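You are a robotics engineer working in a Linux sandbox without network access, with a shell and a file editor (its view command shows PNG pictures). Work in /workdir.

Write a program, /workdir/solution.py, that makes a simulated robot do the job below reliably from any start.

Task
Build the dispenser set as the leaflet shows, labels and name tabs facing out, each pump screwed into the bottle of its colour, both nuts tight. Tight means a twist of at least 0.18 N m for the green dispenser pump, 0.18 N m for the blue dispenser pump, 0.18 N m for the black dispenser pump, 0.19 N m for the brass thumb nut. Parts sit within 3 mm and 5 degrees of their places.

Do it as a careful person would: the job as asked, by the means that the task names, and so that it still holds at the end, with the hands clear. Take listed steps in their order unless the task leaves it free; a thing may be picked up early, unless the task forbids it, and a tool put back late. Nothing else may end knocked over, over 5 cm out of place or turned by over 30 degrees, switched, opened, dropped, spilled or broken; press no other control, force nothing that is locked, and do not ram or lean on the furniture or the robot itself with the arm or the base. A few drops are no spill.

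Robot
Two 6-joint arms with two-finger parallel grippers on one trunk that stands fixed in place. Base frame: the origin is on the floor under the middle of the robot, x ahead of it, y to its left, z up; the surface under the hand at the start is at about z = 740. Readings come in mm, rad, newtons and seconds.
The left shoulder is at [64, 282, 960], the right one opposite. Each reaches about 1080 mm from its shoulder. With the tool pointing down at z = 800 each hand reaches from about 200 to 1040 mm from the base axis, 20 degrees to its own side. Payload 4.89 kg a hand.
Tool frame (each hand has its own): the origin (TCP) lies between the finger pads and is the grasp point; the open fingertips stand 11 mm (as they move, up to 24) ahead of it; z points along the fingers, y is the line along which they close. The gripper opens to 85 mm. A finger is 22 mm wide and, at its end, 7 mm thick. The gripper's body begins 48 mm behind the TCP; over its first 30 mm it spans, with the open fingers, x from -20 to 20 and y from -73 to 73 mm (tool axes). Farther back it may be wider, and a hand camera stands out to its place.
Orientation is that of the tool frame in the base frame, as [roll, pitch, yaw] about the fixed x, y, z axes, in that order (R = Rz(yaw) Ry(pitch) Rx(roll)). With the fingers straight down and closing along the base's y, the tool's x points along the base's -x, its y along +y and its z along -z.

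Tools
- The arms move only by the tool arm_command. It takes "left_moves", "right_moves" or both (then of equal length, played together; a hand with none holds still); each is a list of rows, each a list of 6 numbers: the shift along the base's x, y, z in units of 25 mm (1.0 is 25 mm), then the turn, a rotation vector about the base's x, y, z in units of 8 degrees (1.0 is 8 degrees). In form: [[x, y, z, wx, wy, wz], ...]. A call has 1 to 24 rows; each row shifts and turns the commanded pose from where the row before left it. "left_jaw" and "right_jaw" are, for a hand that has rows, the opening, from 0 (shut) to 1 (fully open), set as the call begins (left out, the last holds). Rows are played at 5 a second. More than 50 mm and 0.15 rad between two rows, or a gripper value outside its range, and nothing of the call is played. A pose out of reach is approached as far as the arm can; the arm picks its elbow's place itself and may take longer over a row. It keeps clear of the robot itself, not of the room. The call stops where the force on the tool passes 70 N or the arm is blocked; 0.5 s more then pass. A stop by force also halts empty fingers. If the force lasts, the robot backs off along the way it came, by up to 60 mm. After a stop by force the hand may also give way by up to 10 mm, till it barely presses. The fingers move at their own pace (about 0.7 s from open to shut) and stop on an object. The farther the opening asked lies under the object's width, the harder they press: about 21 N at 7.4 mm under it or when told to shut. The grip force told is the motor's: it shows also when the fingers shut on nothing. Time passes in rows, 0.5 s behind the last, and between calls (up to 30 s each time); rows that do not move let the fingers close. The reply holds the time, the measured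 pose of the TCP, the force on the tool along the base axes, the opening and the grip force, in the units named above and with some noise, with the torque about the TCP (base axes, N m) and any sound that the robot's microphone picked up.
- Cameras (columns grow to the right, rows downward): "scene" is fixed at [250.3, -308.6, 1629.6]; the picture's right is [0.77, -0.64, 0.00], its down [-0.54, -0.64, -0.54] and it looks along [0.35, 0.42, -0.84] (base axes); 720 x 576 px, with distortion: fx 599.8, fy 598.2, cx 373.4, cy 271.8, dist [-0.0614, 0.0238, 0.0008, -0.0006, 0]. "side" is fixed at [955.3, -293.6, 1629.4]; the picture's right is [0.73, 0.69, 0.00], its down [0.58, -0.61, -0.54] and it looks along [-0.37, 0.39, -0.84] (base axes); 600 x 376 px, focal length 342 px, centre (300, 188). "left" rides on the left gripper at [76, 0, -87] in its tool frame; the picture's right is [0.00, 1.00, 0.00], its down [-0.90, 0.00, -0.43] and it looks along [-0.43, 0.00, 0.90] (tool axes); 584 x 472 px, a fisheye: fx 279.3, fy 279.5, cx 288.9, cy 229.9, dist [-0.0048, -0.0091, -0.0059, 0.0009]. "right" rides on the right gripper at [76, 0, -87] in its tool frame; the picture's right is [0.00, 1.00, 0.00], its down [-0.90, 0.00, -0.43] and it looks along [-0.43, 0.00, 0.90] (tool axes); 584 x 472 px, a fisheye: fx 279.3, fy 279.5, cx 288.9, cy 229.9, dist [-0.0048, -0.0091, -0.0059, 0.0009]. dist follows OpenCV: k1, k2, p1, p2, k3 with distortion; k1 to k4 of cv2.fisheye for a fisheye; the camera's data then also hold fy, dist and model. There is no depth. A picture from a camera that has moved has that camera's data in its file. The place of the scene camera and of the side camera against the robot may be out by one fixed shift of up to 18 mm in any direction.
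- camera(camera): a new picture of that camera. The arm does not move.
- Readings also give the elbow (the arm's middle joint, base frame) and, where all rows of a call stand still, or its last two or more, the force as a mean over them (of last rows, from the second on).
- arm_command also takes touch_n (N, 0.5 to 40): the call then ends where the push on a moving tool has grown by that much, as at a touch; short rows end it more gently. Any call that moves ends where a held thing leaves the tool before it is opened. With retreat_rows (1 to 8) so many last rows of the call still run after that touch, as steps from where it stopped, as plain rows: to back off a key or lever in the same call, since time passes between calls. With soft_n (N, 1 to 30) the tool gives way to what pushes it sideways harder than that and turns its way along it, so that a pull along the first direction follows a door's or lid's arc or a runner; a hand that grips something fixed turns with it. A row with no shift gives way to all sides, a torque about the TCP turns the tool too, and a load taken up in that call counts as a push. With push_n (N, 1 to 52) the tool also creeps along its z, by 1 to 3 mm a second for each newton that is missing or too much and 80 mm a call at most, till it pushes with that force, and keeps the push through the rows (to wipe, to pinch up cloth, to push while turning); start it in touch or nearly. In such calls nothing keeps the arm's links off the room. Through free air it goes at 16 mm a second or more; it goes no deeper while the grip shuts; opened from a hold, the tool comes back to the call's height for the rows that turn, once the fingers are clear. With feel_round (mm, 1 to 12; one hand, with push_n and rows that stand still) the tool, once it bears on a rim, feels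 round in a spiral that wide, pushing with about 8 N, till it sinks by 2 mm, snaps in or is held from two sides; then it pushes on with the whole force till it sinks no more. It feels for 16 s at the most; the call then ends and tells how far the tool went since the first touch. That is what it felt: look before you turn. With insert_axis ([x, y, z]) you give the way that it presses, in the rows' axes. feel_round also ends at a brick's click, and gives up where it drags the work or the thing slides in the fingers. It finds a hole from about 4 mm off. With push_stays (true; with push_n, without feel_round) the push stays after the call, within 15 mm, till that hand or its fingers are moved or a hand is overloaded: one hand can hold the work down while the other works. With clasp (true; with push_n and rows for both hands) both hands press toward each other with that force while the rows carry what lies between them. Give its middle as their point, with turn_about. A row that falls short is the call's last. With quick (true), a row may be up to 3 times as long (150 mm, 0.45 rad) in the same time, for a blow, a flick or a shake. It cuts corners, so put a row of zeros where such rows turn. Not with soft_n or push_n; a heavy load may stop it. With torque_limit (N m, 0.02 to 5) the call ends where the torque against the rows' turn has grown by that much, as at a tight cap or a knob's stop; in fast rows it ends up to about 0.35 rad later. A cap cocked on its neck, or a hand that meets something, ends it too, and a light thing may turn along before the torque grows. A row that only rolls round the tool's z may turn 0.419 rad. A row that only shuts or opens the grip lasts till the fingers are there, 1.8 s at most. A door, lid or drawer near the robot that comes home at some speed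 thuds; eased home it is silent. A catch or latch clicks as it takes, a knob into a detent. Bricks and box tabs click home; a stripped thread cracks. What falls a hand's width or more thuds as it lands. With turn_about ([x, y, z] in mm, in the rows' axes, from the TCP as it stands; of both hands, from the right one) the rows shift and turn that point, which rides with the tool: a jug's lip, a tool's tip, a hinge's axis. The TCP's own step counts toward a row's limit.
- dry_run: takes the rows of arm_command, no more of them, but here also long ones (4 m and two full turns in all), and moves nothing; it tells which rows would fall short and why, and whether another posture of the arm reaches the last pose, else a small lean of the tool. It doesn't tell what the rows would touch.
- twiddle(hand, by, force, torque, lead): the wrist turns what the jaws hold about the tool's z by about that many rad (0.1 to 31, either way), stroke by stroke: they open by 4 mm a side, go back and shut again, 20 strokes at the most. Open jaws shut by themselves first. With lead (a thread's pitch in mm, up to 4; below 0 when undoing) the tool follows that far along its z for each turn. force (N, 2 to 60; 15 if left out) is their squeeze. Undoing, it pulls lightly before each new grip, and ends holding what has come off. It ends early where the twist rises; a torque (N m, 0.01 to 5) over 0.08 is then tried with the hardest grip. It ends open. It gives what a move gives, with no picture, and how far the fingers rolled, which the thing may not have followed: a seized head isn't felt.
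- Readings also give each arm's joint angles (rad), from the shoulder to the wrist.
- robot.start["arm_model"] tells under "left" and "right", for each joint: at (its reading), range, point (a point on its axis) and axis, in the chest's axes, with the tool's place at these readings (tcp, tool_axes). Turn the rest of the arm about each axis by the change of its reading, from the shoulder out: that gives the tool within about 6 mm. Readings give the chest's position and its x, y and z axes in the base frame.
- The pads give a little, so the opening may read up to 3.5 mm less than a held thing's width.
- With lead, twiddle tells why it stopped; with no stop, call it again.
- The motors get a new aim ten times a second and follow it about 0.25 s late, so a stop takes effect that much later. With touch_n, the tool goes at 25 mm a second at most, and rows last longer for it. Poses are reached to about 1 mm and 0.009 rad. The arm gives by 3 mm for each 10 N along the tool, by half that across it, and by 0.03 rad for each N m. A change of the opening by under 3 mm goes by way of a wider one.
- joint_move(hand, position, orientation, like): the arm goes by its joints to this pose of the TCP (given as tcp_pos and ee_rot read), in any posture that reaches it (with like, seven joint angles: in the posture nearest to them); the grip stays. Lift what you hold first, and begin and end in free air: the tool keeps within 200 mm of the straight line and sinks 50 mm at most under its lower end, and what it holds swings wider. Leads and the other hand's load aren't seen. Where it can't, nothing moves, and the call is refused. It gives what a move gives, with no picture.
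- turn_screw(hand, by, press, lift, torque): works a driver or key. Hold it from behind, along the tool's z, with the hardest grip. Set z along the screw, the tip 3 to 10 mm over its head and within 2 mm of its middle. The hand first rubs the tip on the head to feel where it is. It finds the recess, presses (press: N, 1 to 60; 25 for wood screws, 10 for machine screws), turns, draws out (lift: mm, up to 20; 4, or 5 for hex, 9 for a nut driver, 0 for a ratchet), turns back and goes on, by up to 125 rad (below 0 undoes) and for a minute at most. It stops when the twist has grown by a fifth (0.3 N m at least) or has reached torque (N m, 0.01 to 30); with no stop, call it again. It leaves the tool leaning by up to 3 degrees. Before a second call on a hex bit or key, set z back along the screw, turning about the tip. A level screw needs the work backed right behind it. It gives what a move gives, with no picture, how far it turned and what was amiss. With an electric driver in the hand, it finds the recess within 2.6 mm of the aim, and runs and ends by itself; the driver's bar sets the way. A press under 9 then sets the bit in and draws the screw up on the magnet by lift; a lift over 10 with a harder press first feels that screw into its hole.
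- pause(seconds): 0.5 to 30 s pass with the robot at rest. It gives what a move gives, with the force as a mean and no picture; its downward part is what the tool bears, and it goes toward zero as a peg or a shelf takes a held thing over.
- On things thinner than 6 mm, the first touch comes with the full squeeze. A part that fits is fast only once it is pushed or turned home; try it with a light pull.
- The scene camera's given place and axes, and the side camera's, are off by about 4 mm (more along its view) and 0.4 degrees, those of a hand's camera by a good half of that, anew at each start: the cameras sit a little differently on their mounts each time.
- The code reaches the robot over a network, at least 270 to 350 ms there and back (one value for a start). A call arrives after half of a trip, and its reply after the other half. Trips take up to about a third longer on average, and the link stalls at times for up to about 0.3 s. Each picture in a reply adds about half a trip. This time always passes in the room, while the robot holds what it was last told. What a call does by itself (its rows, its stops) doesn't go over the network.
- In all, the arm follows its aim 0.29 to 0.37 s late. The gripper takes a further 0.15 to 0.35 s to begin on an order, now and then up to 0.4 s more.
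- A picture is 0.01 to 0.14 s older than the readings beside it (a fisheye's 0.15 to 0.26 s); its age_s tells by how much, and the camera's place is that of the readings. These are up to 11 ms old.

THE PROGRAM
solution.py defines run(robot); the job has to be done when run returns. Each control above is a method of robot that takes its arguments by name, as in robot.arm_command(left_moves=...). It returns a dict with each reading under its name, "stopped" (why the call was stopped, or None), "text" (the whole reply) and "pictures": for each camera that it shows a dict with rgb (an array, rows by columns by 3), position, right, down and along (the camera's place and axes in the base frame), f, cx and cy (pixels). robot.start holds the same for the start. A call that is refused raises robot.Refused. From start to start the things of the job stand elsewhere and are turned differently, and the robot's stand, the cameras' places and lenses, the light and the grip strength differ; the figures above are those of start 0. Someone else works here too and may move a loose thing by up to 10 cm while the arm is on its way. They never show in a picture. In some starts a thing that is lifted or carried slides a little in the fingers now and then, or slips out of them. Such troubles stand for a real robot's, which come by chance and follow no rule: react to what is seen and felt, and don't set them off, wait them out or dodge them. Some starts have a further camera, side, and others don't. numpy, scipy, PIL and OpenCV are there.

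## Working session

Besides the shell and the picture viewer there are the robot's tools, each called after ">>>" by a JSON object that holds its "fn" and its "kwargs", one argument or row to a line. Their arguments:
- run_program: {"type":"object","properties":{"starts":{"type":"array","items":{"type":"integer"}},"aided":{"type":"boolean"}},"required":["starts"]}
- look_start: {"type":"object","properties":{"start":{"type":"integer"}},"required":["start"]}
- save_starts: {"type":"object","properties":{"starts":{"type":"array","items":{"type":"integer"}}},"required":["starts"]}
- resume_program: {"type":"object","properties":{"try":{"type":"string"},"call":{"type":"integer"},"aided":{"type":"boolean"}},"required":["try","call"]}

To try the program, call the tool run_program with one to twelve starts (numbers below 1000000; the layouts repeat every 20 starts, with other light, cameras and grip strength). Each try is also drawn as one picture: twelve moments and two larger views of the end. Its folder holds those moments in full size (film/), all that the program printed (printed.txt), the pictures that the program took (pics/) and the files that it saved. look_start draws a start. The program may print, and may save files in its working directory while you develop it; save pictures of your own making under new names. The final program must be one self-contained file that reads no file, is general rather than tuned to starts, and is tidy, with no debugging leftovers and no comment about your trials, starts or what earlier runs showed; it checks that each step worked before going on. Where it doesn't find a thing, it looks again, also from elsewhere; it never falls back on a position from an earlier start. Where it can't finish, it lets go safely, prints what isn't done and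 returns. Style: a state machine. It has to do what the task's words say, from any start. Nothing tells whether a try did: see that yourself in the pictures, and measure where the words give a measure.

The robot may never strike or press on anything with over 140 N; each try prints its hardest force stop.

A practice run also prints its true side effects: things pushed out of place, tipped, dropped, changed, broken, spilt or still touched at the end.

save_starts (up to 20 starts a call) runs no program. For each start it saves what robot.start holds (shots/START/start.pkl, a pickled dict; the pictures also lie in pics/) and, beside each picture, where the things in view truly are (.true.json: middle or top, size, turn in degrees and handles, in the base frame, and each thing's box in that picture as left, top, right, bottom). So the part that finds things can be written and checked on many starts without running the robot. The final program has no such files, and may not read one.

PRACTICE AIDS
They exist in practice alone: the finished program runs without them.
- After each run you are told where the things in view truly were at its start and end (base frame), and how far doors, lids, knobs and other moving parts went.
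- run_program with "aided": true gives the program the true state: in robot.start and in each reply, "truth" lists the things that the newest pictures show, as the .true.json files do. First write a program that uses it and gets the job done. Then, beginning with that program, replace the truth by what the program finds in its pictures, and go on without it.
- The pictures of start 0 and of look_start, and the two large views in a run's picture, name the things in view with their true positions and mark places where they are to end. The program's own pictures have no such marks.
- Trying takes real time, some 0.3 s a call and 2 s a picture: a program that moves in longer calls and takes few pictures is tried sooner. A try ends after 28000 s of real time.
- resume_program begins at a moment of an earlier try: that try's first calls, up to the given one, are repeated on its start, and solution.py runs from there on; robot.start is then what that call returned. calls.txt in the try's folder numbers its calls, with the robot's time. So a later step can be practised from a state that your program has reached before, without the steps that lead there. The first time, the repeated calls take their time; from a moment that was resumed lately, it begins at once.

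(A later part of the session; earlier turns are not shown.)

```bash
cd /workdir; cat src/80_job*.py
```

```text
# --------------------------------------------------------------------------
# The job, as a state machine
# --------------------------------------------------------------------------

TIGHT_NM = 0.19
BOTTLE_PLAY = 26.0
OVER_FLAT_PARTS = 36.0
OVER_THE_TARGET = 50.0
OVER_ALL_PARTS = 195.0
MOST_SETBACKS = 21

# In the base's frame: (point, distance, bearing, slant) of the looks over the bench, and
# (x, y, z, yaw, lean) of the hand for the close looks at the base, which also calibrate the cameras.
SURVEY_LOOKS = {"left": (((-90, 300, 70), 300, 0, 42), ((-250, 240, 70), 300, -135, 40),
                         ((-190, 290, 70), 300, 75, 42), ((-10, 310, 70), 300, 85, 42)),
                "right": (((-80, -370, 0), 340, 20, 15), ((-210, -260, 0), 330, 0, 15),
                          ((-190, 0, 0), 310, 0, 15), ((-60, -280, 60), 280, -70, 25))}
BASE_LOOKS = ((-30, 60, 230, 35, 10), (-30, 0, 170, 0, 25), (-45, 0, 80, 75, 0), (-45, 0, 80, 0, 0),
              (-45, 0, 80, -75, 0))
SEARCH_SPOTS = ((-200, 0), (-200, 280), (-200, -280), (0, 290), (0, -380), (10, -190), (-50, 0))


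class State(enum.Enum):
    SURVEY = enum.auto()
    CHOOSE = enum.auto()
    FIND = enum.auto()
    PICK = enum.auto()
    DRAG = enum.auto()
    PLACE = enum.auto()
    SET_DOWN = enum.auto()
    CHECK = enum.auto()
    SCREW = enum.auto()
    STRAIGHTEN = enum.auto()
    REVIEW = enum.auto()
    RECOVER = enum.auto()
    END = enum.auto()


class Job:
    """Each state is a method of its name, which gives the next state. A setback leads to RECOVER."""

    def __init__(self, robot):
        self.robot = robot
        self.arms = (Arm(robot, "left"), Arm(robot, "right"))
        self.arm = self.arms[1]
        self.bench = None
        self.part = None
        self.transfer = None
        self.hold = None
        self.just_found = None
        self.set_nudged = False
        self.reviewed = False
        self.setbacks = Counter()

    def run(self):
        state = State.SURVEY
        while state is not State.END and self.setbacks[self.part] <= MOST_SETBACKS:
            try:
                state = self.step(state)
            except (Setback, self.robot.Refused) as trouble:
                print(f"{state.name}: {trouble}".split(";")[0])
                self.setbacks[self.part] += 1
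                state = State.RECOVER
        self.finish()

    def step(self, state):
        return getattr(self, state.name.lower())()

    # ---- moving and looking ----

    def use(self, arm):
        """One arm works at a time, while the other waits out of the way."""
        if arm is not self.arm:
            self.travel(self.arm.parking)
            self.arm = arm

    def travel(self, target, opening=None):
        """An empty hand goes over all parts, in case one has been moved."""
        arm, bench = self.arm, self.bench
        hand = np.vstack([hand_balls(round(width)) for width in (arm.opening, opening) if width is not None])
        lowest = max(target.p[2], bench.table + OVER_ALL_PARTS * (length((target.p - arm.aim.p)[:2]) > 60))
        route = bench.route(arm, target, hand, bench.solids(), lowest)
        if opening is not None and route[0].p[2] > arm.aim.p[2] + 5:
            arm.move(route.pop(0))
        arm.move(*route, opening=opening)

    def look_round(self, point, distance, slant, spread, screens=()):
        """Views of a point from the robot's side, and from that far round it to the left and right."""
        plans = {arm: [self.bench.lookout(arm, point, distance, side * spread, slant, screens) for side in (-1, 0, 1)]
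                 for arm in self.arms}
        self.use(min(self.arms, key=lambda arm: sum(conceded for _, conceded in plans[arm]) - 8 * (arm is self.arm)))
        views = []
        for tool, _ in plans[self.arm]:
            if tool:
                self.travel(tool, FULL_OPENING)
                views.append(self.arm.look())
        return views

    def follow_base(self, views):
        """The base stands loose, so see whether it has slid. Gives its motion."""
        bench = self.bench
        fit = Fit(base_edges(5), bench.base, views, [3, 3, 0, 0, 0, 1.5], (8, 5, 3, 2, 2))
        if fit.quality < 0.3:
            fit = sight_base(views, bench.base.p, 110, 20)
        ends = np.outer((-POST_Y, POST_Y), Y)
        if fit and fit.quality > 0.4 and fit.expected > 60:
            if length(fit.pose.at(ends) - bench.base.at(ends)).max() > (0.6 if len(views) > 1 else 2):
                return bench.move_base(fit.pose)
        return Pose()

    def holding(self, width):
        return self.arm.opening > 1 and -3.6 < self.arm.opening - width < 2

    def let_go(self):
        arm, part = self.arm, self.part
        part.pose, self.hold = arm.pose @ self.hold, None
        part.last_seen = part.pose.at(part.core)
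        arm.grip(arm.opening + LETTING_GO)
        self.rise()

    def rise(self):
        """Lift the open hand clear of the part."""
        self.arm.move(self.over(self.arm.aim), speed=80)

    def over(self, tool, gap=22):
        """The pose above a grasp in which the fingers are clear of the part."""
        rise = self.part.top(self.part.pose) + gap - tool.at(fingertip(0) * Z)[2]
        return backed_off(tool, max(rise, gap / 2))

    def reach_down(self, tool):
        """Bring the open fingers down round the part, by feel."""
        arm = self.arm
        if arm.feel(tool.p - arm.aim.at_height(arm.pose.p[2]).p, 4, speed=25) and arm.pose.p[2] > tool.p[2] + 3:
            raise Setback(f"the fingers met something over the {self.part.name}")
        arm.settle(tool, across=0.6, up=1.2)

    def close_on(self, width):
        self.arm.grip(0)
        if not self.holding(width):
            raise Setback(f"the fingers did not close on the {self.part.name}")

    # ---- SURVEY: find the base, calibrate both hands on it, and find the parts ----

    def survey(self):
        base = self.find_base()
        self.arms[0].move(self.arms[0].parking)
        self.bench, self.arm = Bench(base, self.arms), self.arms[1]
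        views, base_views = [], []
        for arm in reversed(self.arms):
            self.use(arm)
            for point, *way in SURVEY_LOOKS[arm.side]:
                self.travel(base @ viewpoint(np.array(point, float), *way), FULL_OPENING)
                views.append(arm.look())
            for x, y, z, yaw, lean in BASE_LOOKS:
                self.travel(base @ Pose([x, y * arm.outward, z], pointing_down(yaw * arm.outward, lean)), 0)
                base_views.append(arm.look())
            arm.calibrate(views + base_views)
        fit = Fit(base_edges(5), base, base_views + views, [10, 10, 10, 0, 0, 5], (8, 6, 4, 3, 2, 2),
                  mounts=[arm.mount for arm in self.arms])
        if fit.quality < 0.75:
            raise Setback("the base could not be measured")
        self.bench = Bench(fit.pose, self.arms)
        self.take_stock(views)
        return State.CHOOSE

    def find_base(self):
        """The base, as seen from where the hands are or else from further to the middle."""
        views = []
        for x in (None, 560, 740):
            for arm in self.arms:
                if x:
                    arm.move(arm.aim.at_height(1080), Pose([x, 210 * arm.outward, 1080], pointing_down()))
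                views.append(arm.look())
            fit = sight_base(views, [720, 0, 740], 260, 8)
            if fit and fit.best_quality > 0.45:
                return fit.pose
        raise Setback("the base is nowhere to be seen")

    def take_stock(self, views):
        bench = self.bench
        for part in bench.parts:
            ground = bench.base.at(corners(*(np.arange(*span, part.grain) for span in WORK_AREA), [0]))
            fits = convincing(standing(bench, part, views, ground))
            sure = [fit.pose for fit in fits if fit.best_quality > 0.65]
            if sure and isinstance(part, Nut):
                part.seen_at(min(sure, key=lambda pose: length(pose.p - part.goal.p)))
            elif fits:
                part.seen_at(fits[0].pose)
            part.measured = bool(sure) and not isinstance(part, Bottle)

    # ---- CHOOSE: the next part in the leaflet's order, unless another needs seeing to first ----

    def choose(self):
        waiting = [part for part in self.bench.parts if not part.finished]
        if not waiting:
            return State.END if self.reviewed else State.REVIEW
        first = [part for part in waiting if not part.pose] or [part for part in waiting if part.in_the_way]
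        if not first and not waiting[0].seated:
            first = [part for part in waiting[1:3] if self.bench.would_be_hemmed_in(part)]
        self.part = (first or waiting)[0]
        return State.CHECK if self.part.seated else State.PICK if self.part.measured else State.FIND

    # ---- FIND: look closely at each place where the part seems to be ----

    def find(self):
        part = self.part
        for guess in self.guesses():
            part.pose = guess
            from_the_side = isinstance(part, (Bottle, Tab)) and guess.tilt < 45
            views = self.look_for_part(guess.at(part.core), 200, 40 if from_the_side else 25, 90)
            part.pose = measure(self.bench, part, views) if len(views) > 1 else None
            if part.pose:
                part.seen_at(part.pose)
                part.measured, part.seated, self.just_found = True, self.sits(part, part.pose), part
                if part.taken:
                    self.follow_neighbours(views)
                return State.CHOOSE
        self.setbacks[part] += MOST_SETBACKS // 3
        raise Setback(f"the {part.name} is nowhere to be seen")

    def guesses(self):
        """Where the part is thought to be, then what is seen near its last place, then further off."""
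        part, bench = self.part, self.bench
        if part.pose:
            yield part.pose
        spots = [bench.base.at([x, y, 0]) for x, y in SEARCH_SPOTS]
        if part.last_seen is not None:
            last = np.r_[part.last_seen[:2], bench.table]
            spots = [last] + sorted(spots, key=lambda spot: length(spot - last))
        views = []
        for spot in spots:
            views += self.look_for_part(spot + 25 * Z, 290, 35 if isinstance(part, Bottle) else 22, 70)
            if len(views) > 1:
                yield from sightings(bench, part, views, disc(spot, 200, part.grain))

    def follow_neighbours(self, views):
        """A part that fell or was dragged may have pushed the bar or the trough aside."""
        outline = balls(self.part.pose.at(self.part.skin), 0)
        for other in self.bench.parts:
            if isinstance(other, (Bar, Trough)) and other.pose and not other.taken:
                if clearance(outline, other.solids_at(other.pose), 20) < 20:
                    other.seen_at(measure(self.bench, other, views) or other.pose)

    def look_for_part(self, *where):
        solids, decoys = self.bench.solids(self.part), self.bench.decoys(self.part)
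        return [view.heed(solids, decoys) for view in self.look_round(*where, solids)]

    # ---- PICK: look again from just above the part, take it and lift it out ----

    def pick(self):
        part, bench = self.part, self.bench
        its_turn = all(other.finished for other in bench.parts[:bench.parts.index(part)])
        part.in_the_way = False
        self.transfer = len(part.failed_takes) < 3 and ((its_turn and bench.delivery(part, part.pose))
                                                        or bench.detour(part, part.pose) or bench.extraction(part))
        if not self.transfer:
            return State.DRAG
        arm, grasp, part.pose, target, _, way_in = self.transfer
        part.failed_takes.append(part.pose @ grasp.pose)
        self.use(arm)
        if length(part.pose.at(part.middle) - part.set_on.at(part.middle)) < 15 or way_in.any():
            self.travel(self.over((part.pose @ grasp.pose).shifted(way_in)), grasp.opening)
        else:
            part.pose = self.last_look(grasp)
        tool = part.pose @ grasp.pose
        arm.move(self.over(tool.shifted(way_in), 10), speed=60)
        if way_in.any():
            self.reach_down(tool.shifted(way_in))
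        self.reach_down(tool)
        self.close_on(grasp.width)
        self.hold = grasp.pose.inv().shifted(arm.pose.step_to(tool)[:3] * [1, 0, 1])
        part.taken, part.measured, part.failed_takes = True, False, []
        for shift in (way_in, bench.way_out(part, part.pose.shifted(way_in), bench.solids(part))):
            if shift.any():
                arm.feel(shift, 5, speed=25)
        arm.move(arm.aim.at_height(max(tool.p[2] + part.lift, arm.aim.p[2])), speed=60)
        return State.PLACE if part.is_near(target, part.set_on) else State.SET_DOWN

    def last_look(self, grasp):
        """Go over the part and give its pose as seen from there. A standing bottle's band only shows aslant."""
        part, arm = self.part, self.arm
        over = self.over(part.pose @ grasp.pose)
        if isinstance(part, Bottle) and part.pose.tilt < 3:
            aslant = over.R[2, 0] < 0.05
            self.travel(over if aslant else self.over(Pose(part.pose.p, pointing_down(over.yaw + 180))), grasp.opening)
            fit = Fit(part.edges, part.pose, [arm.look()], [3, 3, 0, 0, 0, 0])
            if fit.quality > 0.3 and length(fit.pose.p - part.pose.p) < 3:
                self.travel(over)
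                return part.pose
        else:
            self.travel(over, grasp.opening)
            fit = fit_level(part, part.pose, [arm.look().heed(self.bench.solids(part), ())], (10, 7, 4, 2.5, 2))
            if fit.quality > 0.72 and part.is_near(fit.pose, part.pose):
                return fit.pose
            if self.just_found is part and (fit.expected < 20 or fit.quality > 0.3):
                return part.pose
        raise Setback(f"the {part.name} is not where it was")

    # ---- DRAG: slide a lying part that can't be taken to where it can ----

    def drag(self):
        """The fingers press on the part's back, or hook into the bar's middle hole."""
        part = self.part
        self.setbacks[part] += 1
        part.failed_takes = part.failed_takes[-1:]
        drag = part.top(part.pose) - part.bottom(part.pose) < 60 and next(self.bench.drags(part), None)
        if not drag:
            self.bench.mark_hindrance(part)
            raise Setback(f"no hand can take the {part.name}")
        arm, tool, shift = drag
        self.use(arm)
        self.travel(self.over(tool), 0)
        if arm.feel(tool.p - 4 * Z - arm.aim.p, 2):
            arm.play([arm.aim] * 3 + arm.line(arm.aim, arm.aim.shifted(shift), 25),
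                     push_n=min(3 + self.setbacks[part], 9), insert_axis=[0, 0, -1])
        elif isinstance(part, Bar):
            arm.feel(shift, 8, speed=25)
        else:
            raise Setback(f"the {part.name} is not where it was")
        part.seen_at(part.pose.shifted(shift))
        part.measured, self.set_nudged = False, True
        self.rise()
< truncated lines 323-345 >
...ids, sagged = bench.solids(part), hold.shifted(-part.sag * arm.aim.R[2])
        hand = np.vstack([hand_balls(round(arm.opening)), *(balls(way.at(part.skin), 0) for way in (hold, sagged))])
        lowest = arm.aim.p[2] + bench.table + OVER_FLAT_PARTS - part.bottom(arm.aim @ hold)
        target = self.transfer.target.shifted(max(part.lift, OVER_THE_TARGET) * Z) @ hold.inv()
        route = bench.route(arm, target, hand, solids, lowest, lambda tool: bench.hazard(tool.at(hold.p), solids))
        arm.move(*route, speed=150)
        if not self.holding(self.transfer.grasp.width):
            raise Setback(f"the {part.name} has slipped")
        view = arm.look()
        self.hold = hold_in(view, part, hold)
        if length(hold.step_to(self.hold)[3:]) > 10:
            raise Setback(f"the {part.name} has swung in the fingers")
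        return view

    def lower(self, height, force, speed=15):
        """Lower the hand to a height, or till its load touches something. Gives the height it got to."""
        self.arm.feel((height - self.arm.aim.p[2]) * Z, force, speed)
        if not self.holding(self.transfer.grasp.width):
            raise Setback(f"the {self.part.name} has slipped out")
        return self.arm.pose.p[2]

    def insert(self, seat):
        """Lower the hand to its seat. Where the part catches on a rim, lift it and try just beside.

        A bottle or the trough that can't be moved aside is in already: it hangs lower in the fingers than was seen.
        """
        part, arm, floor = self.part, self.arm, seat.p[2]
        arm.move(seat.at_height(arm.aim.p[2] - 4), speed=60)
        rim = floor + (14 if isinstance(part, Pump) else part.entry)
        if self.lower(rim, 3, speed=25) > rim + 6:
            raise Setback(f"the {part.name} meets something on its way in")
        untried = disc(np.zeros(3), 2.6, 0.6)
        for attempt in range(12):
            spot = seat.shifted(untried[0]).at_height(arm.aim.p[2] + 4 * (attempt > 0))
            if attempt:
                arm.move(arm.aim.at_height(spot.p[2]), spot, speed=40)
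            arm.settle(spot, self.hold.at(part.guides))
            enclosed = attempt > 0 and arm.pressed and isinstance(part, (Bottle, Trough))
            caught = self.lower(floor - 8, 6) > floor + part.sunk
            tried = (arm.pose.p - seat.p) * [1, 1, 0]
            if caught and attempt % 4 == 0 and not isinstance(part, (Pump, Trough)):
                arm.play([arm.aim] * 3, push_n=8, feel_round=3, insert_axis=[0, 0, -1])
            if enclosed or arm.pose.p[2] < floor + part.sunk:
                return
            untried = untried[1:][length(untried[1:] - tried) > 1.0]
            if not len(untried):
                break
        raise Setback(f"the {part.name} does not go in")

    def lay_in(self, seat):
        """The trough is held by one end. That end goes in first; drawn to its wall and wagged, the other follows."""
        arm, inward = self.arm, unit(((seat @ self.hold).p - seat.p) * [1, 1, 0])
        self.insert(seat.shifted(1.5 * inward))
        arm.play([arm.aim.shifted(-back * inward).turned(angle * Z)
                  for back, angle in np.repeat([(3, 0), (2, 1.2), (2, -1.2), (2, 0)], 3, axis=0)])

    # ---- SET_DOWN: put the part on a spare spot, to be taken anew from there ----

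    def set_down(self):
        part, target = self.part, self.transfer.target
        self.carry()
        seat = target @ self.hold.inv()
        if isinstance(part, Pump) and part.is_near(target, part.stored_at):
            arrived = self.feed_into_rack(seat)
        else:
            arrived = self.lower(seat.p[2] - 10 - part.sag, 4, speed=25) < seat.p[2] + 12 + part.sag / 2
        if not arrived:
            self.bench.strays += part.solids_at(target)
            raise Setback(f"the {part.name} can't be set down here")
        self.bench.strays.clear()
        self.let_go()
        self.setbacks[part] += 1
        if self.set_nudged:
            self.measure_set()
        return State.FIND

    def feed_into_rack(self, seat):
        """Get the tube of a pump, which may hang askew, into its rack, then its body. Tells whether they went in."""
        arm = self.arm

        def left():
            return arm.pose.p[2] - seat.p[2]

        def probe(start, end):
            arm.move(arm.aim.at_height(start.p[2]), start, speed=60)
            arm.feel(end.at_height(seat.p[2] - 9).p - start.p, 3.5, speed=25)
            return left()

        if not any(probe(seat.shifted(shift), seat) < 45 for shift in disc(117 * Z, 13, 6)):
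            return False
        starts = map(seat.shifted, disc((left() + 6) * Z, 5, 2.5))
        return left() < 9 or any(probe(start, start) < 9 for start in starts)

    # ---- CHECK: see that the part sits in its place ----

    def check(self):
        part = self.part
        seen = self.seen_in_set(part, [self.arm.look()]) if part.thread and not part.tight else None
        if not self.sits(part, seen):
            seen = self.seen_in_set(part, self.look_at_set(part))
        if not self.sits(part, seen):
            later = self.bench.parts[self.bench.parts.index(part) + 1:]
            if not part.turned and (isinstance(part, (Trough, Tab)) or not any(other.seated for other in later)):
                part.pose, part.seated = seen, False
            raise Setback(f"the {part.name} does not sit in its place")
        if isinstance(part, Bottle):
            part.pose = seen
        if part.thread and not part.tight:
            return State.SCREW
        if isinstance(part, Pump):
            return State.STRAIGHTEN
        if isinstance(part, Bar):
            self.measure_set()
        part.finished = True
        return State.CHOOSE

    def look_at_set(self, part):
        if isinstance(part, Bottle):
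            views = self.look_round(part.goal.at([0, 0, 70]), 200, 55, 30)
        else:
            views = self.look_round(part.goal.at(part.core), 200, 35, 45)
        if views:
            self.follow_base(views)
            self.set_nudged = False
        return views

    def seen_in_set(self, part, views):
        """The pose in which the views show a part that has been put in, or None."""
        if not views:
            return None
        fit = fit_free(part, part.pose, views, 0.25)
        if fit.best_quality < 0.4:
            return None
        return part.right_way_round(fit.pose, views, part.pose) if isinstance(part, (Bottle, Tab)) else fit.pose

    def sits(self, part, pose):
        """Whether that is the part's place for now. A bottle's last few degrees are left to STRAIGHTEN."""
        if not pose:
            return False
        place = part.goal if part.tight else part.set_on.shifted(-part.pitch * part.turned / 360 * Z)
        askew = 0 if part.thread else abs(wrap(pose.yaw - place.yaw, 360 / len(part.spins)))
        raised = abs(pose.at(part.guides)[:, 2] - place.p[2]).max()
        leeway = 30 if isinstance(part, Bottle) else 5
        return max(length(pose.p - place.p), raised) < 3 and pose.tilt < 5 and askew < leeway

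    def measure_set(self):
        """See where the base and the bottles are after a nudge: the pumps have to hit their necks."""
        bottles = [part for part in self.bench.parts if isinstance(part, Bottle)]
        views = self.look_at_set(bottles[1])
        for bottle in bottles:
            seen = bottle.seated and self.seen_in_set(bottle, views)
            if self.sits(bottle, seen):
                bottle.pose = seen

    # ---- SCREW: turn a nut or a pump down, stroke by stroke, till it is tight ----

    def screw(self):
        part = self.part
        arm, grasp = self.go_over_thread(), part.turning
        while part.turned < part.thread + 720:
            self.take_thread()
            first = arm.posture(arm.pose).roll
            part.tight = self.stroke()
            angle = first - arm.posture(arm.pose).roll
            part.turned += angle
            height = max(part.pose.p[2] - part.pitch * angle / 360, part.goal.p[2])
            if part.tight and isinstance(part, Pump):
                arm.twist(-BOTTLE_PLAY, step=5, rest=2)
                angle -= BOTTLE_PLAY
            part.pose = part.pose.turned(-angle * Z).at_height(height)
            arm.grip(grasp.opening)
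            if part.tight or isinstance(part, Pump):
                self.rise()
            if part.tight:
                return State.CHECK
        part.turned = 0.0
        raise Setback(f"the {part.name} does not get tight")

    def go_over_thread(self):
        part = self.part
        over = self.over(part.pose @ part.turning.pose)
        self.use(max(self.arms, key=lambda arm: min(arm.posture(over).spare, 30) + (arm is self.arm)))
        self.travel(self.over(self.wound_back()), part.turning.opening)
        return self.arm

    def wound_back(self):
        """The grasp on a threaded part that leaves the wrist the most room to turn it clockwise."""
        part, arm = self.part, self.arm
        tools = [part.pose.turned(yaw * Z) @ part.turning.pose for yaw in part.turning_yaws]
        limit = ROLL_LIMIT - (2 if part.turned < part.thread - 60 else BOTTLE_PLAY + 5)
        return max((tool for tool in tools if arm.posture(tool).roll < limit), key=lambda tool: arm.posture(tool).roll)

    def take_thread(self):
        arm, tool, width = self.arm, self.wound_back(), self.part.turning.width
        arm.twist(arm.posture(arm.aim).roll - arm.posture(tool).roll)
        if arm.pose.p[2] > tool.p[2] + 5:
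            self.reach_down(tool)
        else:
            arm.settle(tool, across=1.3, up=1.0)
        self.close_on(width)

    def stroke(self):
        """Turn the held part as far as the wrist goes, slowly near its seat. Tells whether it got tight."""
        part, arm = self.part, self.arm

        def left():
            return arm.posture(arm.aim).roll + ROLL_LIMIT

        if part.turned == 0:
            arm.play([arm.aim.shifted(-1.2 * Z)])
        end = arm.posture(arm.aim).roll - (part.thread - 70 - part.turned)
        for _ in range(40):
            if left() < 4 or arm.torque > 0.1:
                break
            free = min(arm.posture(arm.aim).roll - end, left())
            if free > 5:
                stop = arm.twist(free, pitch=part.pitch, rest=2, torque_limit=0.15)
            else:
                stop = arm.twist(min(left(), 60), step=3, pitch=part.pitch, rest=2, torque_limit=0.1)
            if stop and left() > 7:
                arm.twist(4, step=2.1, rest=2)
        return self.tighten(left())

    def tighten(self, room):
        """Turn on in small steps till the twist, as a mean of three readings, is well over what is asked.

        Where the fingers slip before that, a smaller margin will do.
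        """
        twists, most = [], 0.0
        for _ in range(int(min(room, 80) / 2)):
            self.arm.twist(2, rest=2)
            twists.append(self.arm.torque)
            most = max(most, sum(twists[-3:]) / 3)
            if most > TIGHT_NM + 0.09:
                return True
        return most > TIGHT_NM + 0.05

    # ---- STRAIGHTEN: a bottle turns along with its pump, so turn its label back to the front ----

    def straighten(self):
        pump = self.part
        bottle = self.bench.partner(pump, Bottle)
        for _ in range(4):
            seen = self.seen_in_set(bottle, self.look_at_set(bottle))
            if not seen:
                break
            bottle.pose = seen
            askew = wrap(seen.yaw - bottle.goal.yaw)
            if abs(askew) < 2.5:
                pump.finished = True
                return State.CHOOSE
            angle = np.clip(askew, -BOTTLE_PLAY, BOTTLE_PLAY)
            arm = self.go_over_thread()
            self.take_thread()
            arm.twist(angle, step=3, rest=2)
            pump.pose = pump.pose.turned(-angle * Z)
            arm.grip(pump.turning.opening)
            self.rise()
        raise Setback(f"the label of the {bottle.name} does not face out")

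    # ---- REVIEW: look the whole set over, and check again what seems amiss ----

    def review(self):
        views = self.look_round(self.bench.base.at([-30, 0, 70]), 250, 45, 35)
        self.reviewed = True
        for part in self.bench.parts:
            seen = self.seen_in_set(part, views)
            if not self.sits(part, seen):
                part.finished = False
            elif isinstance(part, Bottle) and abs(wrap(seen.yaw - part.goal.yaw)) > 3.5:
                self.bench.partner(part, Pump).finished = False
        return State.CHOOSE

    # ---- RECOVER: back off, and try again with a fresh look ----

    def recover(self):
        arm, part = self.arm, self.part
        if not part:
            arm.move(arm.aim.at_height(arm.parking.p[2]), arm.parking)
            return State.SURVEY
        if self.hold and arm.grip(0) > 1:
            return self.keep_load()
        if self.hold:
            part.pose, part.last_seen = None, (arm.pose @ self.hold).at(part.core)
            self.hold, self.set_nudged = None, True
        part.measured = False
        arm.grip(arm.opening + LETTING_GO)
        arm.feel(-45 * arm.aim.R[:, 2], 10, speed=25)
        self.travel(arm.parking)
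        if self.set_nudged:
            self.measure_set()
        return State.CHOOSE

    def keep_load(self):
        """The part is still in the fingers, maybe only just. Have it set down, if there is a spot for it."""
        arm, part, take = self.arm, self.part, self.transfer
        if not self.holding(take.grasp.width):
            self.hold = self.hold.shifted(-part.sag * arm.aim.R[2])
        clear = (take.target @ self.hold.inv()).p[2] + max(part.lift, OVER_THE_TARGET)
        arm.move(arm.aim.at_height(max(clear, arm.aim.p[2] + 5)), speed=40)
        take = take._replace(grasp=take.grasp._replace(pose=self.hold.inv(), width=round(arm.opening)))
        self.transfer = self.bench.into_the_open(part, arm.aim @ self.hold, [take]) or take
        return State.PLACE if part.is_near(self.transfer.target, part.set_on) else State.SET_DOWN

    # ---- the end: empty hands, out of the way, and a word on what is left ----

    def finish(self):
        for deed in (self.put_load_down, self.withdraw) if self.bench else ():
            try:
                deed()
            except (Setback, self.robot.Refused) as trouble:
                print(f"END: {trouble}")
        left = [part.name for part in self.bench.parts if not part.finished] if self.bench else ["everything"]
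        print(f"Not done: {', '.join(left)}." if left else "The dispenser set is built.")

    def put_load_down(self):
        if self.hold and self.recover() is State.SET_DOWN:
            self.set_down()

    def withdraw(self):
        arm = self.arm
        if self.hold:
            arm.feel((self.bench.table - arm.aim.p[2]) * Z, 4, speed=25)
            self.let_go()
        arm.grip(arm.opening + LETTING_GO)
        self.travel(arm.parking)


def run(robot):
    Job(robot).run()
```

```bash
cd /workdir; cat dev/pl.py; cat dev/mont.py; cat dev/raw.py; ls runs/025_start804 | head; wc -l runs/025_start804/calls.txt; python3 dev/pl.py 025 804 560 760 | cut -c1-200 | head -120
```

```text
import sys,json,glob,numpy as np
d=glob.glob(f'/workdir/runs/{sys.argv[1]}_start{sys.argv[2]}')[0]
a,b=int(sys.argv[3]),int(sys.argv[4])
fs=[f for f in sorted(glob.glob(d+'/pics/*.json'),key=lambda f:int(f.split('/')[-1].split('_')[0])) if 'true' not in f and '/000_' not in f]
k=0; t0=0
for l in open(d+'/calls.txt'):
    n,t,_,what=l.split()[:4]; s=''
    if what=='camera':
        j=json.load(open(fs[k])); s=f"{fs[k].split('/')[-1][:-5]} {np.round(j['position'])} {np.round(j['along'],2)}"; k+=1
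    if a<=int(n)<=b and what!='pause': print(f'{n}:{float(t)-t0:.1f}',s,end='\n' if s else '')
    t0=float(t)
import sys,glob,cv2,numpy as np
cols=int(sys.argv[1]); d=glob.glob(f'/workdir/runs/{sys.argv[2]}_start{sys.argv[3]}')[0]
ims=[]
for n in sys.argv[4:]:
    f=[f for f in glob.glob(f'{d}/pics/{int(n):03d}_*.png')][0]; im=cv2.resize(cv2.imread(f),(584,472)); cv2.putText(im,f.split('/')[-1],(5,20),0,.6,(0,255,255),2); ims.append(im)
while len(ims)%cols: ims.append(ims[0]*0)
cv2.imwrite('/workdir/v/a.png',np.vstack([np.hstack(ims[i:i+cols]) for i in range(0,len(ims),cols)]))
"""Bench and views for runs without a log."""
from plan20 import *
import json
def bench_for(s,upto):
    s%=20; st=pickle.load(open(f'/workdir/shots/{s}/start.pkl','rb'))
    class R: start=st
    A=[Arm(R,h) for h in('left','right')]
    for a in A: a.aim=a.parking
    B=Bench(level(*BS[s],740),A); T=truth(s); nuts=[t for t in T if 'nut' in t['name']]; nuts.sort(key=lambda t:length(t['centre']-B.parts[4].goal.p))
    for i,p in enumerate(B.parts):
        t=nuts.pop(0) if isinstance(p,Nut) else [t for t in T if myname(t['name'])==p.name][0]
        p.seen_at(tpose(t))
        if i<upto: p.pose=p.goal; p.seated=p.finished=p.taken=True
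    B.st=st
    return B
def views_for(B,run,s,ns,opening=85):
    out=[]
    for n in ns:
        f=glob.glob(f'/workdir/runs/{run}_start{s}/pics/{n:03d}_*.png')[0]; P=json.load(open(f[:-3]+'json')); P['rgb']=cv2.imread(f)[...,::-1].copy(); h=f.split('_')[-1][:-4]
        cam=lambda P:Pose(P['position'],np.array([P[k] for k in('right','down','along')]).T)
        rel=cam(B.st['pictures'][h]).inv()@toolof(B.st,h)
        out.append(View(P,B.arms[h=='right'].mount,cam(P)@rel,opening))
    return out
def chain(b,p):
    p0=p.pose; s=''; t=time.time()
    for k in range(5):
        if b.delivery(p,p.pose): s+=' OK'; break
        tr=b.detour(p,p.pose) or b.extraction(p)
        if not tr:
            u=next(b.drags(p),None)
            if u: s+=f' PUSH{u.arm.side[0]}{u.shift[:2].round()}l{180-u.tool.tilt:.0f}'; p.pose=p.pose.shifted(.9*u.shift); continue
            s+=' NONE'; break
        s+=f' {"X" if tr.way_in.any() else ""}{tr.arm.side[0]}w{tr.grasp.width:.0f}c{tr.cost:.0f}l{180-(tr.source@tr.grasp.pose).tilt:.0f}>t{tr.target.tilt:.0f}l{180-(tr.target@tr.grasp.pose).tilt:.0f}'; p.pose=tr.target
    p.pose=p0; return s+f' {time.time()-t:.0f}s'
if __name__=='__main__':
    B=bench_for(507,4); p=B.parts[4]; p.taken=True; p.pose=level(764,-135,778); V=[v.heed(B.solids(p),B.decoys(p)) for v in views_for(B,'018',507,(417,421,424))]
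    p.pose=measure(B,p,V); print(p.pose,chain(B,p))
    B=bench_for(509,2); p=B.parts[2]; p.taken=True; p.pose=None; V=views_for(B,'018',509,(208,211,215))
    f=Fit(base_edges(5), B.base, V, [3, 3, 0, 0, 0, 1.5], (8, 5, 3, 2, 2)); print(f.pose,f.quality); f=sight_base(V,B.base.p,110,20); print(f.pose,f.quality); B.move_base(f.pose)
    V=[v.heed(B.solids(p),B.decoys(p)) for v in V]
    p.pose=sightings(B,p,V,disc(np.array([640,140,740]),100,4))[0]; print(p.pose,chain(B,p))
calls.txt
film
film.png
pics
printed.txt
solution.py
933 runs/025_start804/calls.txt
560:2.7 561:3.6 562:1.6 563:1.6 564:1.7 565:2.2 566:3.1 567:2.2 568:2.4 569:2.6 570:3.8 571:1.7 572:1.6 573:1.6 574:2.1 575:1.5 576:5.7 577:2.5 578:1.8 579:1.6 580:1.7 581:1.6 582:1.7 583:1.6 584:1.6 
593:3.1 595:0.4 653_left [ 571.  101. 1030.] [ 0.71  0.   -0.7 ]
596:3.1 598:0.4 656_left [ 604.   19. 1030.] [ 0.5  0.5 -0.7]
599:4.3 601:0.3 659_left [544. 181. 928.] [ 0.79 -0.46 -0.41]
602:2.9 604:0.4 662_left [521. 100. 930.] [ 0.91 -0.   -0.42]
605:1.5 606:2.4 608:0.4 666_left [514.   2. 954.] [ 0.79  0.45 -0.41]
609:2.0 610:4.8 612:0.3 670_left [ 649.  -72. 1042.] [ 0.   -0.58 -0.81]
613:4.2 615:0.4 673_left [ 567. -158. 1044.] [ 0.58 -0.   -0.81]
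616:4.3 618:0.4 676_left [ 650. -242. 1043.] [-0.    0.58 -0.82]
619:8.8 620:1.8 622:0.3 680_left [ 654.  -81. 1036.] [-0.01 -0.43 -0.9 ]
623:1.9 624:3.3 625:1.6 626:2.1 627:3.6 628:8.9 629:4.3 631:0.3 690_left [ 681.   96. 1111.] [ 0.03  0.43 -0.9 ]
632:1.6 633:5.6 634:1.7 635:2.4 636:2.2 637:2.4 639:0.4 698_left [ 680.   97. 1045.] [ 0.03  0.43 -0.9 ]
640:1.6 641:1.3 642:3.6 643:1.6 644:2.0 645:1.3 646:3.8 647:2.1 648:2.4 649:2.7 650:3.6 651:1.6 652:1.7 653:2.0 654:3.0 655:2.0 656:2.3 657:2.6 658:3.7 659:1.6 660:1.6 661:2.4 662:1.7 663:5.6 664:2.5 
681:3.0 683:0.4 743_left [ 571.  172. 1031.] [ 0.71 -0.   -0.71]
684:3.1 686:0.3 746_left [ 604.   91. 1031.] [ 0.51  0.5  -0.7 ]
687:4.4 689:0.4 749_left [541. 255. 931.] [ 0.79 -0.45 -0.42]
690:2.6 692:0.4 752_left [522. 171. 929.] [ 0.91 -0.   -0.42]
693:1.4 694:2.4 696:0.3 756_left [515.  74. 953.] [ 0.79  0.45 -0.41]
697:4.3 699:0.4 759_left [296.  33. 859.] [ 0.69 -0.06 -0.73]
700:1.9 701:1.8 702:1.6 703:1.6 704:1.6 705:2.1 706:2.0 707:6.5 709:0.5 770_left [532.  -8. 905.] [ 0.69 -0.   -0.72]
710:1.5 711:2.5 712:1.6 713:2.3 714:3.5 715:1.6 716:1.4 717:2.1 718:2.9 720:0.4 781_left [539. 198. 971.] [ 0.51 -0.5  -0.7 ]
721:3.0 723:0.4 784_left [526. 101. 934.] [ 0.71 -0.   -0.7 ]
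724:1.5 725:2.7 727:0.4 788_left [539.   1. 972.] [ 0.5   0.51 -0.7 ]
728:2.4 729:3.0 730:5.3 731:1.5 732:5.3 734:0.5 795_right [ 646. -182.  932.] [-0.   -0.89 -0.46]
735:1.4 736:4.5 738:0.4 799_right [ 515. -400.  912.] [ 0.77 -0.   -0.64]
739:4.4 741:0.4 802_right [ 644. -534.  911.] [ 0.    0.77 -0.64]
742:4.5 743:6.0 745:0.4 807_right [ 606. -301. 1034.] [ 0.18 -0.5  -0.84]
746:3.9 748:0.4 810_right [ 536. -403. 1032.] [ 0.53  0.   -0.85]
749:4.0 751:0.5 813_right [ 606. -504. 1032.] [ 0.19  0.5  -0.84]
752:9.1 753:1.3 755:0.3 817_right [ 776. -428. 1009.] [-0.   -0.58 -0.82]
756:4.5 758:0.4 820_right [ 693. -528.  973.] [ 0.58  0.   -0.82]
759:1.5 760:3.8 
```

```bash
cd /workdir; cat src/40_parts*.py
```

```text
# --------------------------------------------------------------------------
# The parts. A part's frame has its origin under its middle, x along its length and its label on -y.
# --------------------------------------------------------------------------

# pose: the tool in the part's frame; opening: of the fingers on their way there.
Grasp = namedtuple("Grasp", "pose width opening cost")


def pinch(point, depth, yaw, lean, width, opening, cost=0.0):
    """A grasp at a point of the part, with the fingertips going past it by a depth."""
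    pose = Pose(point, pointing_down(yaw, lean)).nudged([0, 0, depth - fingertip(width), 0, 0, 0])
    return Grasp(pose, width, opening, cost)


def rolled(grasps, rolls):
    return [grasp._replace(pose=grasp.pose @ level(0, 0, 0, roll)) for grasp in grasps for roll in rolls]


def either_way(grasps):
    """These grasps, with the camera on either side."""
    return rolled(grasps, (0, 180))


def facing(pose, view):
    """The direction from a part to a camera, in the part's frame."""
    return unit(pose.inv().at(view.pose.p))


class Part:
    """What is known of one part. The subclasses describe each kind:

    solids   its shape
    stand    the shape of what it is stored in
    heights  how high over the table it stands: where it is stored, and elsewhere
    yaws     the turns at which it is searched for
    grain    the step in which it is searched for
    core     a point of it, with its colour showing within a halo of that from any side
    socket   how much of its foot is hidden once it is put in
    grasps   the ways to hold it for putting it in
    rescues  further ways to hold it, for when it has fallen
    spins    the turns about its z that leave it the same
    flips    the axes about which a half turn leaves its edges the same
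    sag      how far it can slide down or droop in the fingers and still be held
    entry    how far over where it is set on it is clear of the set
    sunk     how far over where it is set on it has found its way in
    guides   the points of it that have to find their way in
    pitch    the pitch of its thread, which runs over an angle of thread
    turning  the grasp for screwing it, which may be taken at several yaws
    """

    stand = ()
    heights = (0,)
    grain = 4.0
    socket = 0.0
    sag = 0.0
    spins = (0,)
    flips = (X, Y, Z)
    guides = ((0, 0, 0),)
    pitch, thread = 0.0, 0.0

    def __init__(self, name, colour, base, place):
        self.name, self.colour = name, colour
        self.goal, self.table = base @ level(*place, -90), base.p[2]
        self.pose = None
        self.measured = False
        self.last_seen = None
        self.stored_at = None
        self.in_the_way = False
        self.failed_takes = []
        self.taken = False
        self.seated = False
        self.turned = 0.0
        self.tight = False
        self.finished = False
        self.lift = max(self.entry + 5 + self.sag, 22)
        self.skin = np.vstack([np.r_[solid.block(), skin(solid.block(), 8)] for solid in self.solids])
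        self.edges, self.sunken_edges = self.edges_above(0.5), self.edges_above(self.socket)

    @property
    def set_on(self):
        """Where it is let go of: its goal, or the start of its thread."""
        return self.goal.turned(self.thread * Z).shifted(self.pitch * self.thread / 360 * Z)

    def seen_at(self, pose):
        """Keep where it has been seen. Till it is first taken, its stand is with it."""
        self.pose, self.last_seen = pose, pose.at(self.core)
        if not self.taken and pose.tilt < 3 and abs(pose.p[2] - self.table - self.heights[0]) < 3:
            self.stored_at = pose

    def failures(self, tool):
        """How often it could not be taken with the tool about there."""
        return sum(length(tool.step_to(failed)) < 25 for failed in self.failed_takes)

    def top(self, pose):
        return pose.at(self.skin)[:, 2].max()

    def bottom(self, pose):
        return pose.at(self.skin)[:, 2].min()

    def is_near(self, pose, place):
        """Whether the part is about at a place, whichever way round."""
        return bool(place) and length(pose.at(self.middle) - place.at(self.middle)) < 6

    @property
    def middle(self):
        heights = self.edges.point[:, 2]
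        return (heights.min() + heights.max()) / 2 * Z

    def solids_at(self, pose):
        return [solid.moved(pose) for solid in self.solids]

    def edges_at(self, pose):
        return self.sunken_edges if length(pose.p - self.goal.p) < 6 else self.edges

    def rescues_at(self, pose):
        return self.rescues

    def likely(self, cores, views):
        """Those of the places for its core at which most views show the part's colour."""
        shown = np.array([view.shows(cores, 0.6 * self.grain) for view in views])
        votes = (shown & np.array([view.gaps(cores, self.colour) <= self.halo for view in views])).sum(0)
        return cores[(votes >= 2) & (votes > 0.4 * shown.sum(0))]

    def evidence(self, pose, views):
        """How much speaks for a pose against its flips."""
        return -pose.tilt

    def right_way_round(self, pose, views, expected):
        """The pose or that flip of it which the views speak for; failing that, the one nearest to what is expected."""
        ways = [pose] + [pose.turned(180 * pose.R @ axis, pose.at(self.middle)) for axis in self.flips]
        return max(ways, key=lambda way: self.evidence(way, views) + 0.03 * np.trace(way.R.T @ expected.R))


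class Bottle(Part):
    BAND = (24.8, 19.6)
    solids = (Solid(24.5, 19, (0, 106), 18), Solid(13, 13, (106, 128), 13))
    yaws = (0, 60, 120)
    core, halo = 84 * Z, 22
    grasps = [pinch([0, 0, 82 + abs(lean) / 6], 8, yaw, lean, 38, opening, abs(lean - 2) + (58 - opening))
              for yaw in (0, 180) for lean in range(-48, 49, 12) for opening in (58, 48)]
    rescues = either_way([pinch(z * Z, depth, yaw, lean, width, width + room, abs(z - 66) / 2 + 28 - room - depth)
                          for yaw, width in ((0, 38), (90, 49)) for lean in range(-135, 136, 15)
                          for z in (66, 86, 44, 22) for depth, room in ((8, 20), (8, 10), (1, 10))]
                         + [pinch(119 * Z, 3, yaw, lean, 24, opening, 98 - opening) for yaw in range(0, 360, 15)
                            for lean, opening in ((90, 38), (90, 30), (60, 30))])
    sag, entry, sunk = 32.0, 33.0, 8.0

    def edges_above(self, z):
        band = oval(*self.BAND, np.arange(0, 360, 7.5))
        return (border(band, 88.3, Z, self.colour) + border(band, 79.8, -Z, self.colour)
                + flanks(band, (81, 84, 87), self.colour))

    def stripe(self):
        """The lower edge of the stripe that heads the label."""
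        return border(oval(*self.BAND, np.arange(-135, -44, 7.5)), 74.3, -Z, self.colour)

    def labelled_edges(self):
        """The band and the label's stripe, whose ends tell the bottle's yaw."""
        sides = np.repeat([-1, 1], 8)
        points, normals = oval(*self.BAND, 52.5 * sides - 90)
        heights = np.outer(np.tile(np.linspace(75.4, 76.2, 8), 2), Z)
        ends = Edges(points + heights, Z, np.cross(Z, normals) * sides[:, None], normals, NO_FACE, self.colour)
        return self.edges + self.stripe() + ends

    def evidence(self, pose, views):
        """The label's stripe tells the front, and the glass walls tell which end is the foot."""
        def share(edges, reach):
            matches = [Match(edges, pose, view, reach) for view in views]
            return sum(match.hits(pose, 0.6 * reach) - 0.2 * match.expected for match in matches)

        walls = flanks(oval(*self.BAND, np.arange(0, 360, 5)), range(6, 50, 4), "glass")
        return share(self.stripe(), 2) + share(walls, 6) if pose.tilt < 135 else -np.inf

    def right_way_round(self, pose, views, expected):
        pose = super().right_way_round(pose, views, expected)
        return Fit(self.labelled_edges(), pose, views, [2, 2, 0, 0, 0, 8], frame=pose).pose


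class Bar(Part):
    solids = (Solid(143, 24, (0, 4)),)
    stand = (Solid((-107, -95), 32, (-24, 0)), Solid((95, 107), 32, (-24, 0)), Solid(100, 5, (-24, -10)))
    heights, yaws, grain = (14, 0), range(0, 180, 6), 7.0
    core = 2 * Z
    grasps = [pinch(2 * Z, depth, 0, lean, 48, 64, abs(lean) + 9 - depth)
              for lean in (-15, 0, 15) for depth in (9, 5, 1.5)]
    rescues = [pinch([x, 0, 2], depth, 0, 0, 48, 55, abs(x) - depth) for x in (-20, 0, 20) for depth in (5, 1.5)]
    spins = (0, 180)
    entry, sunk = 23.0, 6.0
    guides = ((POST_Y, 0, 0), (-POST_Y, 0, 0))

    def edges_above(self, z):
        edges = slab(rectangle(142.8, 23.7, 7), 0, 4, self.colour)
        points, normals = circle(16.8, 23)
        for x in (-POCKET_PITCH, 0, POCKET_PITCH):
            edges += slab((points + x * X, -normals), 0, 4, self.colour)
        return edges

    def likely(self, cores, views):
        """Steel has no colour of its own, so the bar is told by its middle hole."""
        hole = rim(circle(16.8, 12), 2 * Z, self.colour)
        return cores[np.argsort(-contrast(hole, cores, np.eye(3), views, 4))[:150]]


class Nut(Part):
    solids = (Solid(13.5, 13.5, (4, 14), 13.5), Solid(7, 7, (0, 4), 7))
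    yaws = (0,)
    core, halo = 10 * Z, 5
    grasps = [pinch(7 * Z, depth - abs(lean) / 14, 0, lean, 27, opening, abs(lean) + (43 - opening))
              for lean in range(-28, 29, 7) for opening, depth in ((43, 4), (34, 1.5))]
    rescues = either_way([pinch([x, 0, z], depth, 0, lean, 27, opening, 43 - opening) for opening in (43, 34)
                          for x, z, depth, lean in ((0, 10, 3, 45), (0, 9, 5, 70), (0, 9, 6, 90), (0, 9, 5, 110),
                                                    (3.5, 2.5, 3, 135), (0, 8, 1, 160), (0, 8, 4, 180))]
                         + [pinch([x, 0, z], 0, 0, lean, 14, 20, 40)
                            for x, z, lean in ((0, 3.5, 180), (9, -2, 150), (8, -4, 135), (5.5, -6, 120))]
                         + rolled([pinch(7 * Z, -2, 0, 90, 14, 21, 20), pinch(9 * Z, -8.5, 0, 90, 10, 22, 40)], [90]))
    spins = range(0, 360, 10)
    entry, sunk = 10.0, 3.0
    pitch, thread = 1.0, 2160.0
    turning, turning_yaws = pinch(7 * Z, 3.5, 0, 0, 27, 37), range(0, 360, 30)

    def edges_above(self, z):
        return slab(circle(12.8, 36), 3.9, 13.8, self.colour) + flanks(circle(12.8, 72), (6, 9, 12), self.colour)

    def evidence(self, pose, views):
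        """Its top is plain. The boss under it shows from below by its shading, and from the side by its colour."""
        face = np.vstack([circle(radius, 24)[0] for radius in np.arange(5.5, 10)])
        plane = face + Z
        signs = []
        for view in views:
            up = facing(pose, view)[2]
            if abs(up) > 0.7:
                grey = sample(view.smooth, view.project(pose.at(face + 14 * (up > 0) * Z))).mean(1) + 1e-3
                shading = (grey - plane @ np.linalg.pinv(plane) @ grey).std() / grey.mean()
                signs.append(np.sign(up) * (1 - shading / 0.07))
            elif abs(up) < 0.45:
                boss = sample(view.smooth, view.project(pose.at(circle(6.5, 24)[0] + 0.5 * Z)))
                signs.append(is_coloured(boss, self.colour).mean())
        return np.median(signs) if signs else 0


class Pump(Part):
    """Its frame lies under the collar, with x along the nozzle."""

    solids = (Solid(14, 14, (0, 17), 14), Solid(6, 6, (-22, 33), 6), Solid(10, 10, (33, 48), 10),
              Solid((0, 32), 5, (38, 48), 4), Solid(2.5, 2.5, (-108, 0), 2.5))
    stand = (Solid(29, 36, (-115, 0)), Solid(45, 36, (-115, -111)))
    heights, yaws = (115,), range(0, 360, 20)
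    core, halo = 8 * Z, 9
    grasps = [pinch(9 * Z, depth, yaw, lean, 28, 41, abs(lean)) for yaw in (0, 180)
              for lean, depth in ((0, 3.5), (-12, 3.5), (12, 3.5), (-22, 3), (22, 3), (-32, 1.5), (32, 1.5))]
    flips = ()
    entry, sunk = 127.0, 5.0
    pitch, thread = 3.0, 536.0
    turning, turning_yaws = pinch(9 * Z, 3.5, 0, 0, 28, 39), (0, 180)

    def edges_above(self, z):
        return (slab(circle(13.6, 36), 1.6, 15.2, self.colour) + flanks(circle(13.6, 72), (4, 8, 12), self.colour)
                + slab(teardrop(8.9, 26.5, 3.1, 2), 43.5, 46.7, self.colour))

    def rescues_at(self, pose):
        """It may lie on any side, and is taken from the upper one: round its collar, across it, or by its tube."""
        grasps = []
        for yaw in heading(-pose.R[2]) + np.arange(-48, 49, 12):
            grasps += [pinch(9 * Z, depth, yaw, lean, 28, opening, 41 - opening) for opening in (41, 35)
                       for lean, depth in ((0, 3.5), (45, 2.5), (65, 4), (90, 5), (115, 4), (135, 2.5))]
            grasps += rolled([pinch(8.5 * Z, -8, yaw, 90, 16.5, 24, 60)], [90])
            grasps += [pinch(z * Z, 3 - abs(lean - 90) / 15, yaw, lean, 4.5, 9 - z // 8, -z)
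                       for z in (-45, -70, -95) for lean in (55, 75, 90, 105, 120, 140)]
        return either_way(grasps)


class Trough(Part):
    solids = (Solid(110, 18, (0, 2.5)), Solid((-110, -107), 18, (0, 16)), Solid((107, 110), 18, (0, 16)),
              Solid(110, (-18, -15), (0, 16)), Solid(110, (15, 18), (0, 16)))
    yaws, grain = range(0, 180, 6), 7.0
    core, halo, socket = 8 * Z, 16, 6.0
    grasps = [pinch([108.6, 0, 12], 3.4, yaw, 18, 3, 20) for yaw in (90, 270)]
    rescues = ([pinch([x, 0, 9], 4, 0, 0, 35.5, 50, abs(x)) for x in (-50, 0, 50)]
               + either_way(pinch([108.6, 6 * side, 13], 0, 90 * side, 45, 3, 20) for side in (-1, 1)))
    spins = (0, 180)
    sag, entry, sunk = 16.0, 13.0, 2.5
    guides = ((110, 0, 0), (-110, 0, 0))

    def edges_above(self, z):
        return slab(rectangle(109.7, 17.7, 4), z, 14.9, self.colour)


class Tab(Part):
    solids = (Solid(27, 2.5, (0, 28)),)
    stand = (Solid(36, 20, (-5, 9)),)
    heights, yaws = (5, 0), range(-180, 0, 12)
    core, halo, socket = 19 * Z, 5, 8.5
    grasps = [pinch(20 * Z, depth, 90, lean, 54, 68, abs(lean - 15))
              for lean, depth in ((15, 6), (22, 5), (30, 4), (0, 8))]
    rescues = either_way([pinch([0, side * y, z], depth, 90, side * lean, 54, opening, 68 - opening)
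                          for side in (-1, 1) for opening in (68, 60)
                          for y, z, depth, lean in ((0, 20, 6, 15), (-6.9, 13, 1.2, 45), (0, 14, 1.5, 90),
                                                    (-6.9, 15, 1.2, 135), (0, 8, 6, 165))]
                         + rolled([pinch(14 * Z, 1.5, 90, lean, 28, 36, 20) for lean in (-90, 90)], [90])
                         + [pinch([x, 0, z], 0, 0, lean, 5, 16, 30) for x in (-17, 0, 17) for z in (9, 19)
                            for lean in range(0, 360, 45)])
    entry, sunk = 14.0, 3.0

    def edges_above(self, z):
        return (slab(rectangle(26.6, 2.55, 3), z, 27.3, self.colour)
                + flanks((corners((-26.6, 26.6), (-2.5, 2.5), [0]), None), (13, 16, 19, 22, 25), self.colour))

    def edges_at(self, pose):
        in_its_stand = abs(self.bottom(pose) - self.table - self.heights[0]) < 2
        return self.sunken_edges if in_its_stand and pose.tilt < 20 else super().edges_at(pose)

    def evidence(self, pose, views):
        """The name is lettered across the upper half of its front."""
        rows = pose.at(corners(np.arange(-20, 20, 0.5), [-2.5], (17.5, 19, 20.5)))
        total = 0.0
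        for view in views:
            if facing(pose, view)[1] < -0.35:
                grey = sample(view.smooth, view.project(rows)).mean(1).reshape(-1, 3)
                total += min((grey - cv2.blur(grey, (1, 15))).std() / (grey.mean() + 0.05) / 0.035, 3) - 1
        return total


def leaflet_parts(base):
    """All parts with their goals, in the order of the leaflet."""
    row = (("black", -POCKET_PITCH), ("blue", 0), ("green", POCKET_PITCH))
    return ([Bottle(f"{colour} bottle", colour, base, (0, y, 6)) for colour, y in row]
            + [Bar("locking bar", "steel", base, (0, 0, 114))]
            + [Nut(f"{side} nut", "brass", base, (0, y, 118)) for side, y in (("left", POST_Y), ("right", -POST_Y))]
            + [Pump(f"{colour} pump", colour, base, (0, y, 120)) for colour, y in row]
            + [Trough("drip trough", "black", base, (TROUGH_X, 0, 26))]
            + [Tab(f"{colour} name tab", colour, base, (SLOT_X, y, 22)) for colour, y in row])
```

```bash
cd /workdir; python3 dev/pl.py 025 804 728 830 | cut -c1-200 | head -60; python3 dev/mont.py 3 025 804 795 799 802 807 810 813 817 820 824
```

```text
728:2.4 729:3.0 730:5.3 731:1.5 732:5.3 734:0.5 795_right [ 646. -182.  932.] [-0.   -0.89 -0.46]
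735:1.4 736:4.5 738:0.4 799_right [ 515. -400.  912.] [ 0.77 -0.   -0.64]
739:4.4 741:0.4 802_right [ 644. -534.  911.] [ 0.    0.77 -0.64]
742:4.5 743:6.0 745:0.4 807_right [ 606. -301. 1034.] [ 0.18 -0.5  -0.84]
746:3.9 748:0.4 810_right [ 536. -403. 1032.] [ 0.53  0.   -0.85]
749:4.0 751:0.5 813_right [ 606. -504. 1032.] [ 0.19  0.5  -0.84]
752:9.1 753:1.3 755:0.3 817_right [ 776. -428. 1009.] [-0.   -0.58 -0.82]
756:4.5 758:0.4 820_right [ 693. -528.  973.] [ 0.58  0.   -0.82]
759:1.5 760:3.8 762:0.4 824_right [ 777. -630. 1009.] [-0.    0.58 -0.81]
763:8.2 765:0.4 827_right [ 652. -538.  892.] [ 0.81  0.01 -0.58]
766:1.8 767:2.4 768:1.6 769:2.5 770:2.0 771:2.8 772:4.8 773:5.4 775:0.3 837_right [ 778. -430. 1004.] [-0.   -0.58 -0.81]
776:4.5 778:0.4 840_right [ 692. -532.  965.] [ 0.58 -0.   -0.81]
779:1.4 780:4.1 782:0.4 845_right [ 776. -633. 1003.] [ 0.    0.58 -0.81]
783:8.2 785:0.3 848_right [ 657. -533.  887.] [ 0.81 -0.   -0.58]
786:1.6 787:2.4 788:1.7 789:2.7 790:2.0 791:3.0 792:4.9 793:5.5 795:0.4 858_right [ 782. -432. 1003.] [ 0.   -0.58 -0.82]
796:4.2 798:0.3 861_right [ 698. -533.  967.] [ 0.58 -0.   -0.81]
799:1.5 800:3.8 802:0.4 865_right [ 781. -633. 1004.] [ 0.    0.58 -0.81]
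803:4.6 804:2.8 805:5.1 806:5.4 808:0.4 871_right [ 786. -447. 1001.] [-0.   -0.58 -0.81]
809:4.5 811:0.4 874_right [ 701. -544.  965.] [ 0.58 -0.   -0.81]
812:1.4 813:4.1 815:0.4 878_right [ 784. -648. 1000.] [ 0.    0.58 -0.82]
816:5.5 817:2.8 818:5.1 819:5.4 821:0.4 885_right [ 782. -444. 1000.] [ 0.   -0.58 -0.81]
822:4.2 824:0.4 888_right [ 701. -545.  966.] [ 0.58 -0.   -0.81]
825:1.5 826:3.8 828:0.4 892_right [ 787. -648. 1000.] [ 0.    0.58 -0.81]
829:8.6 
```

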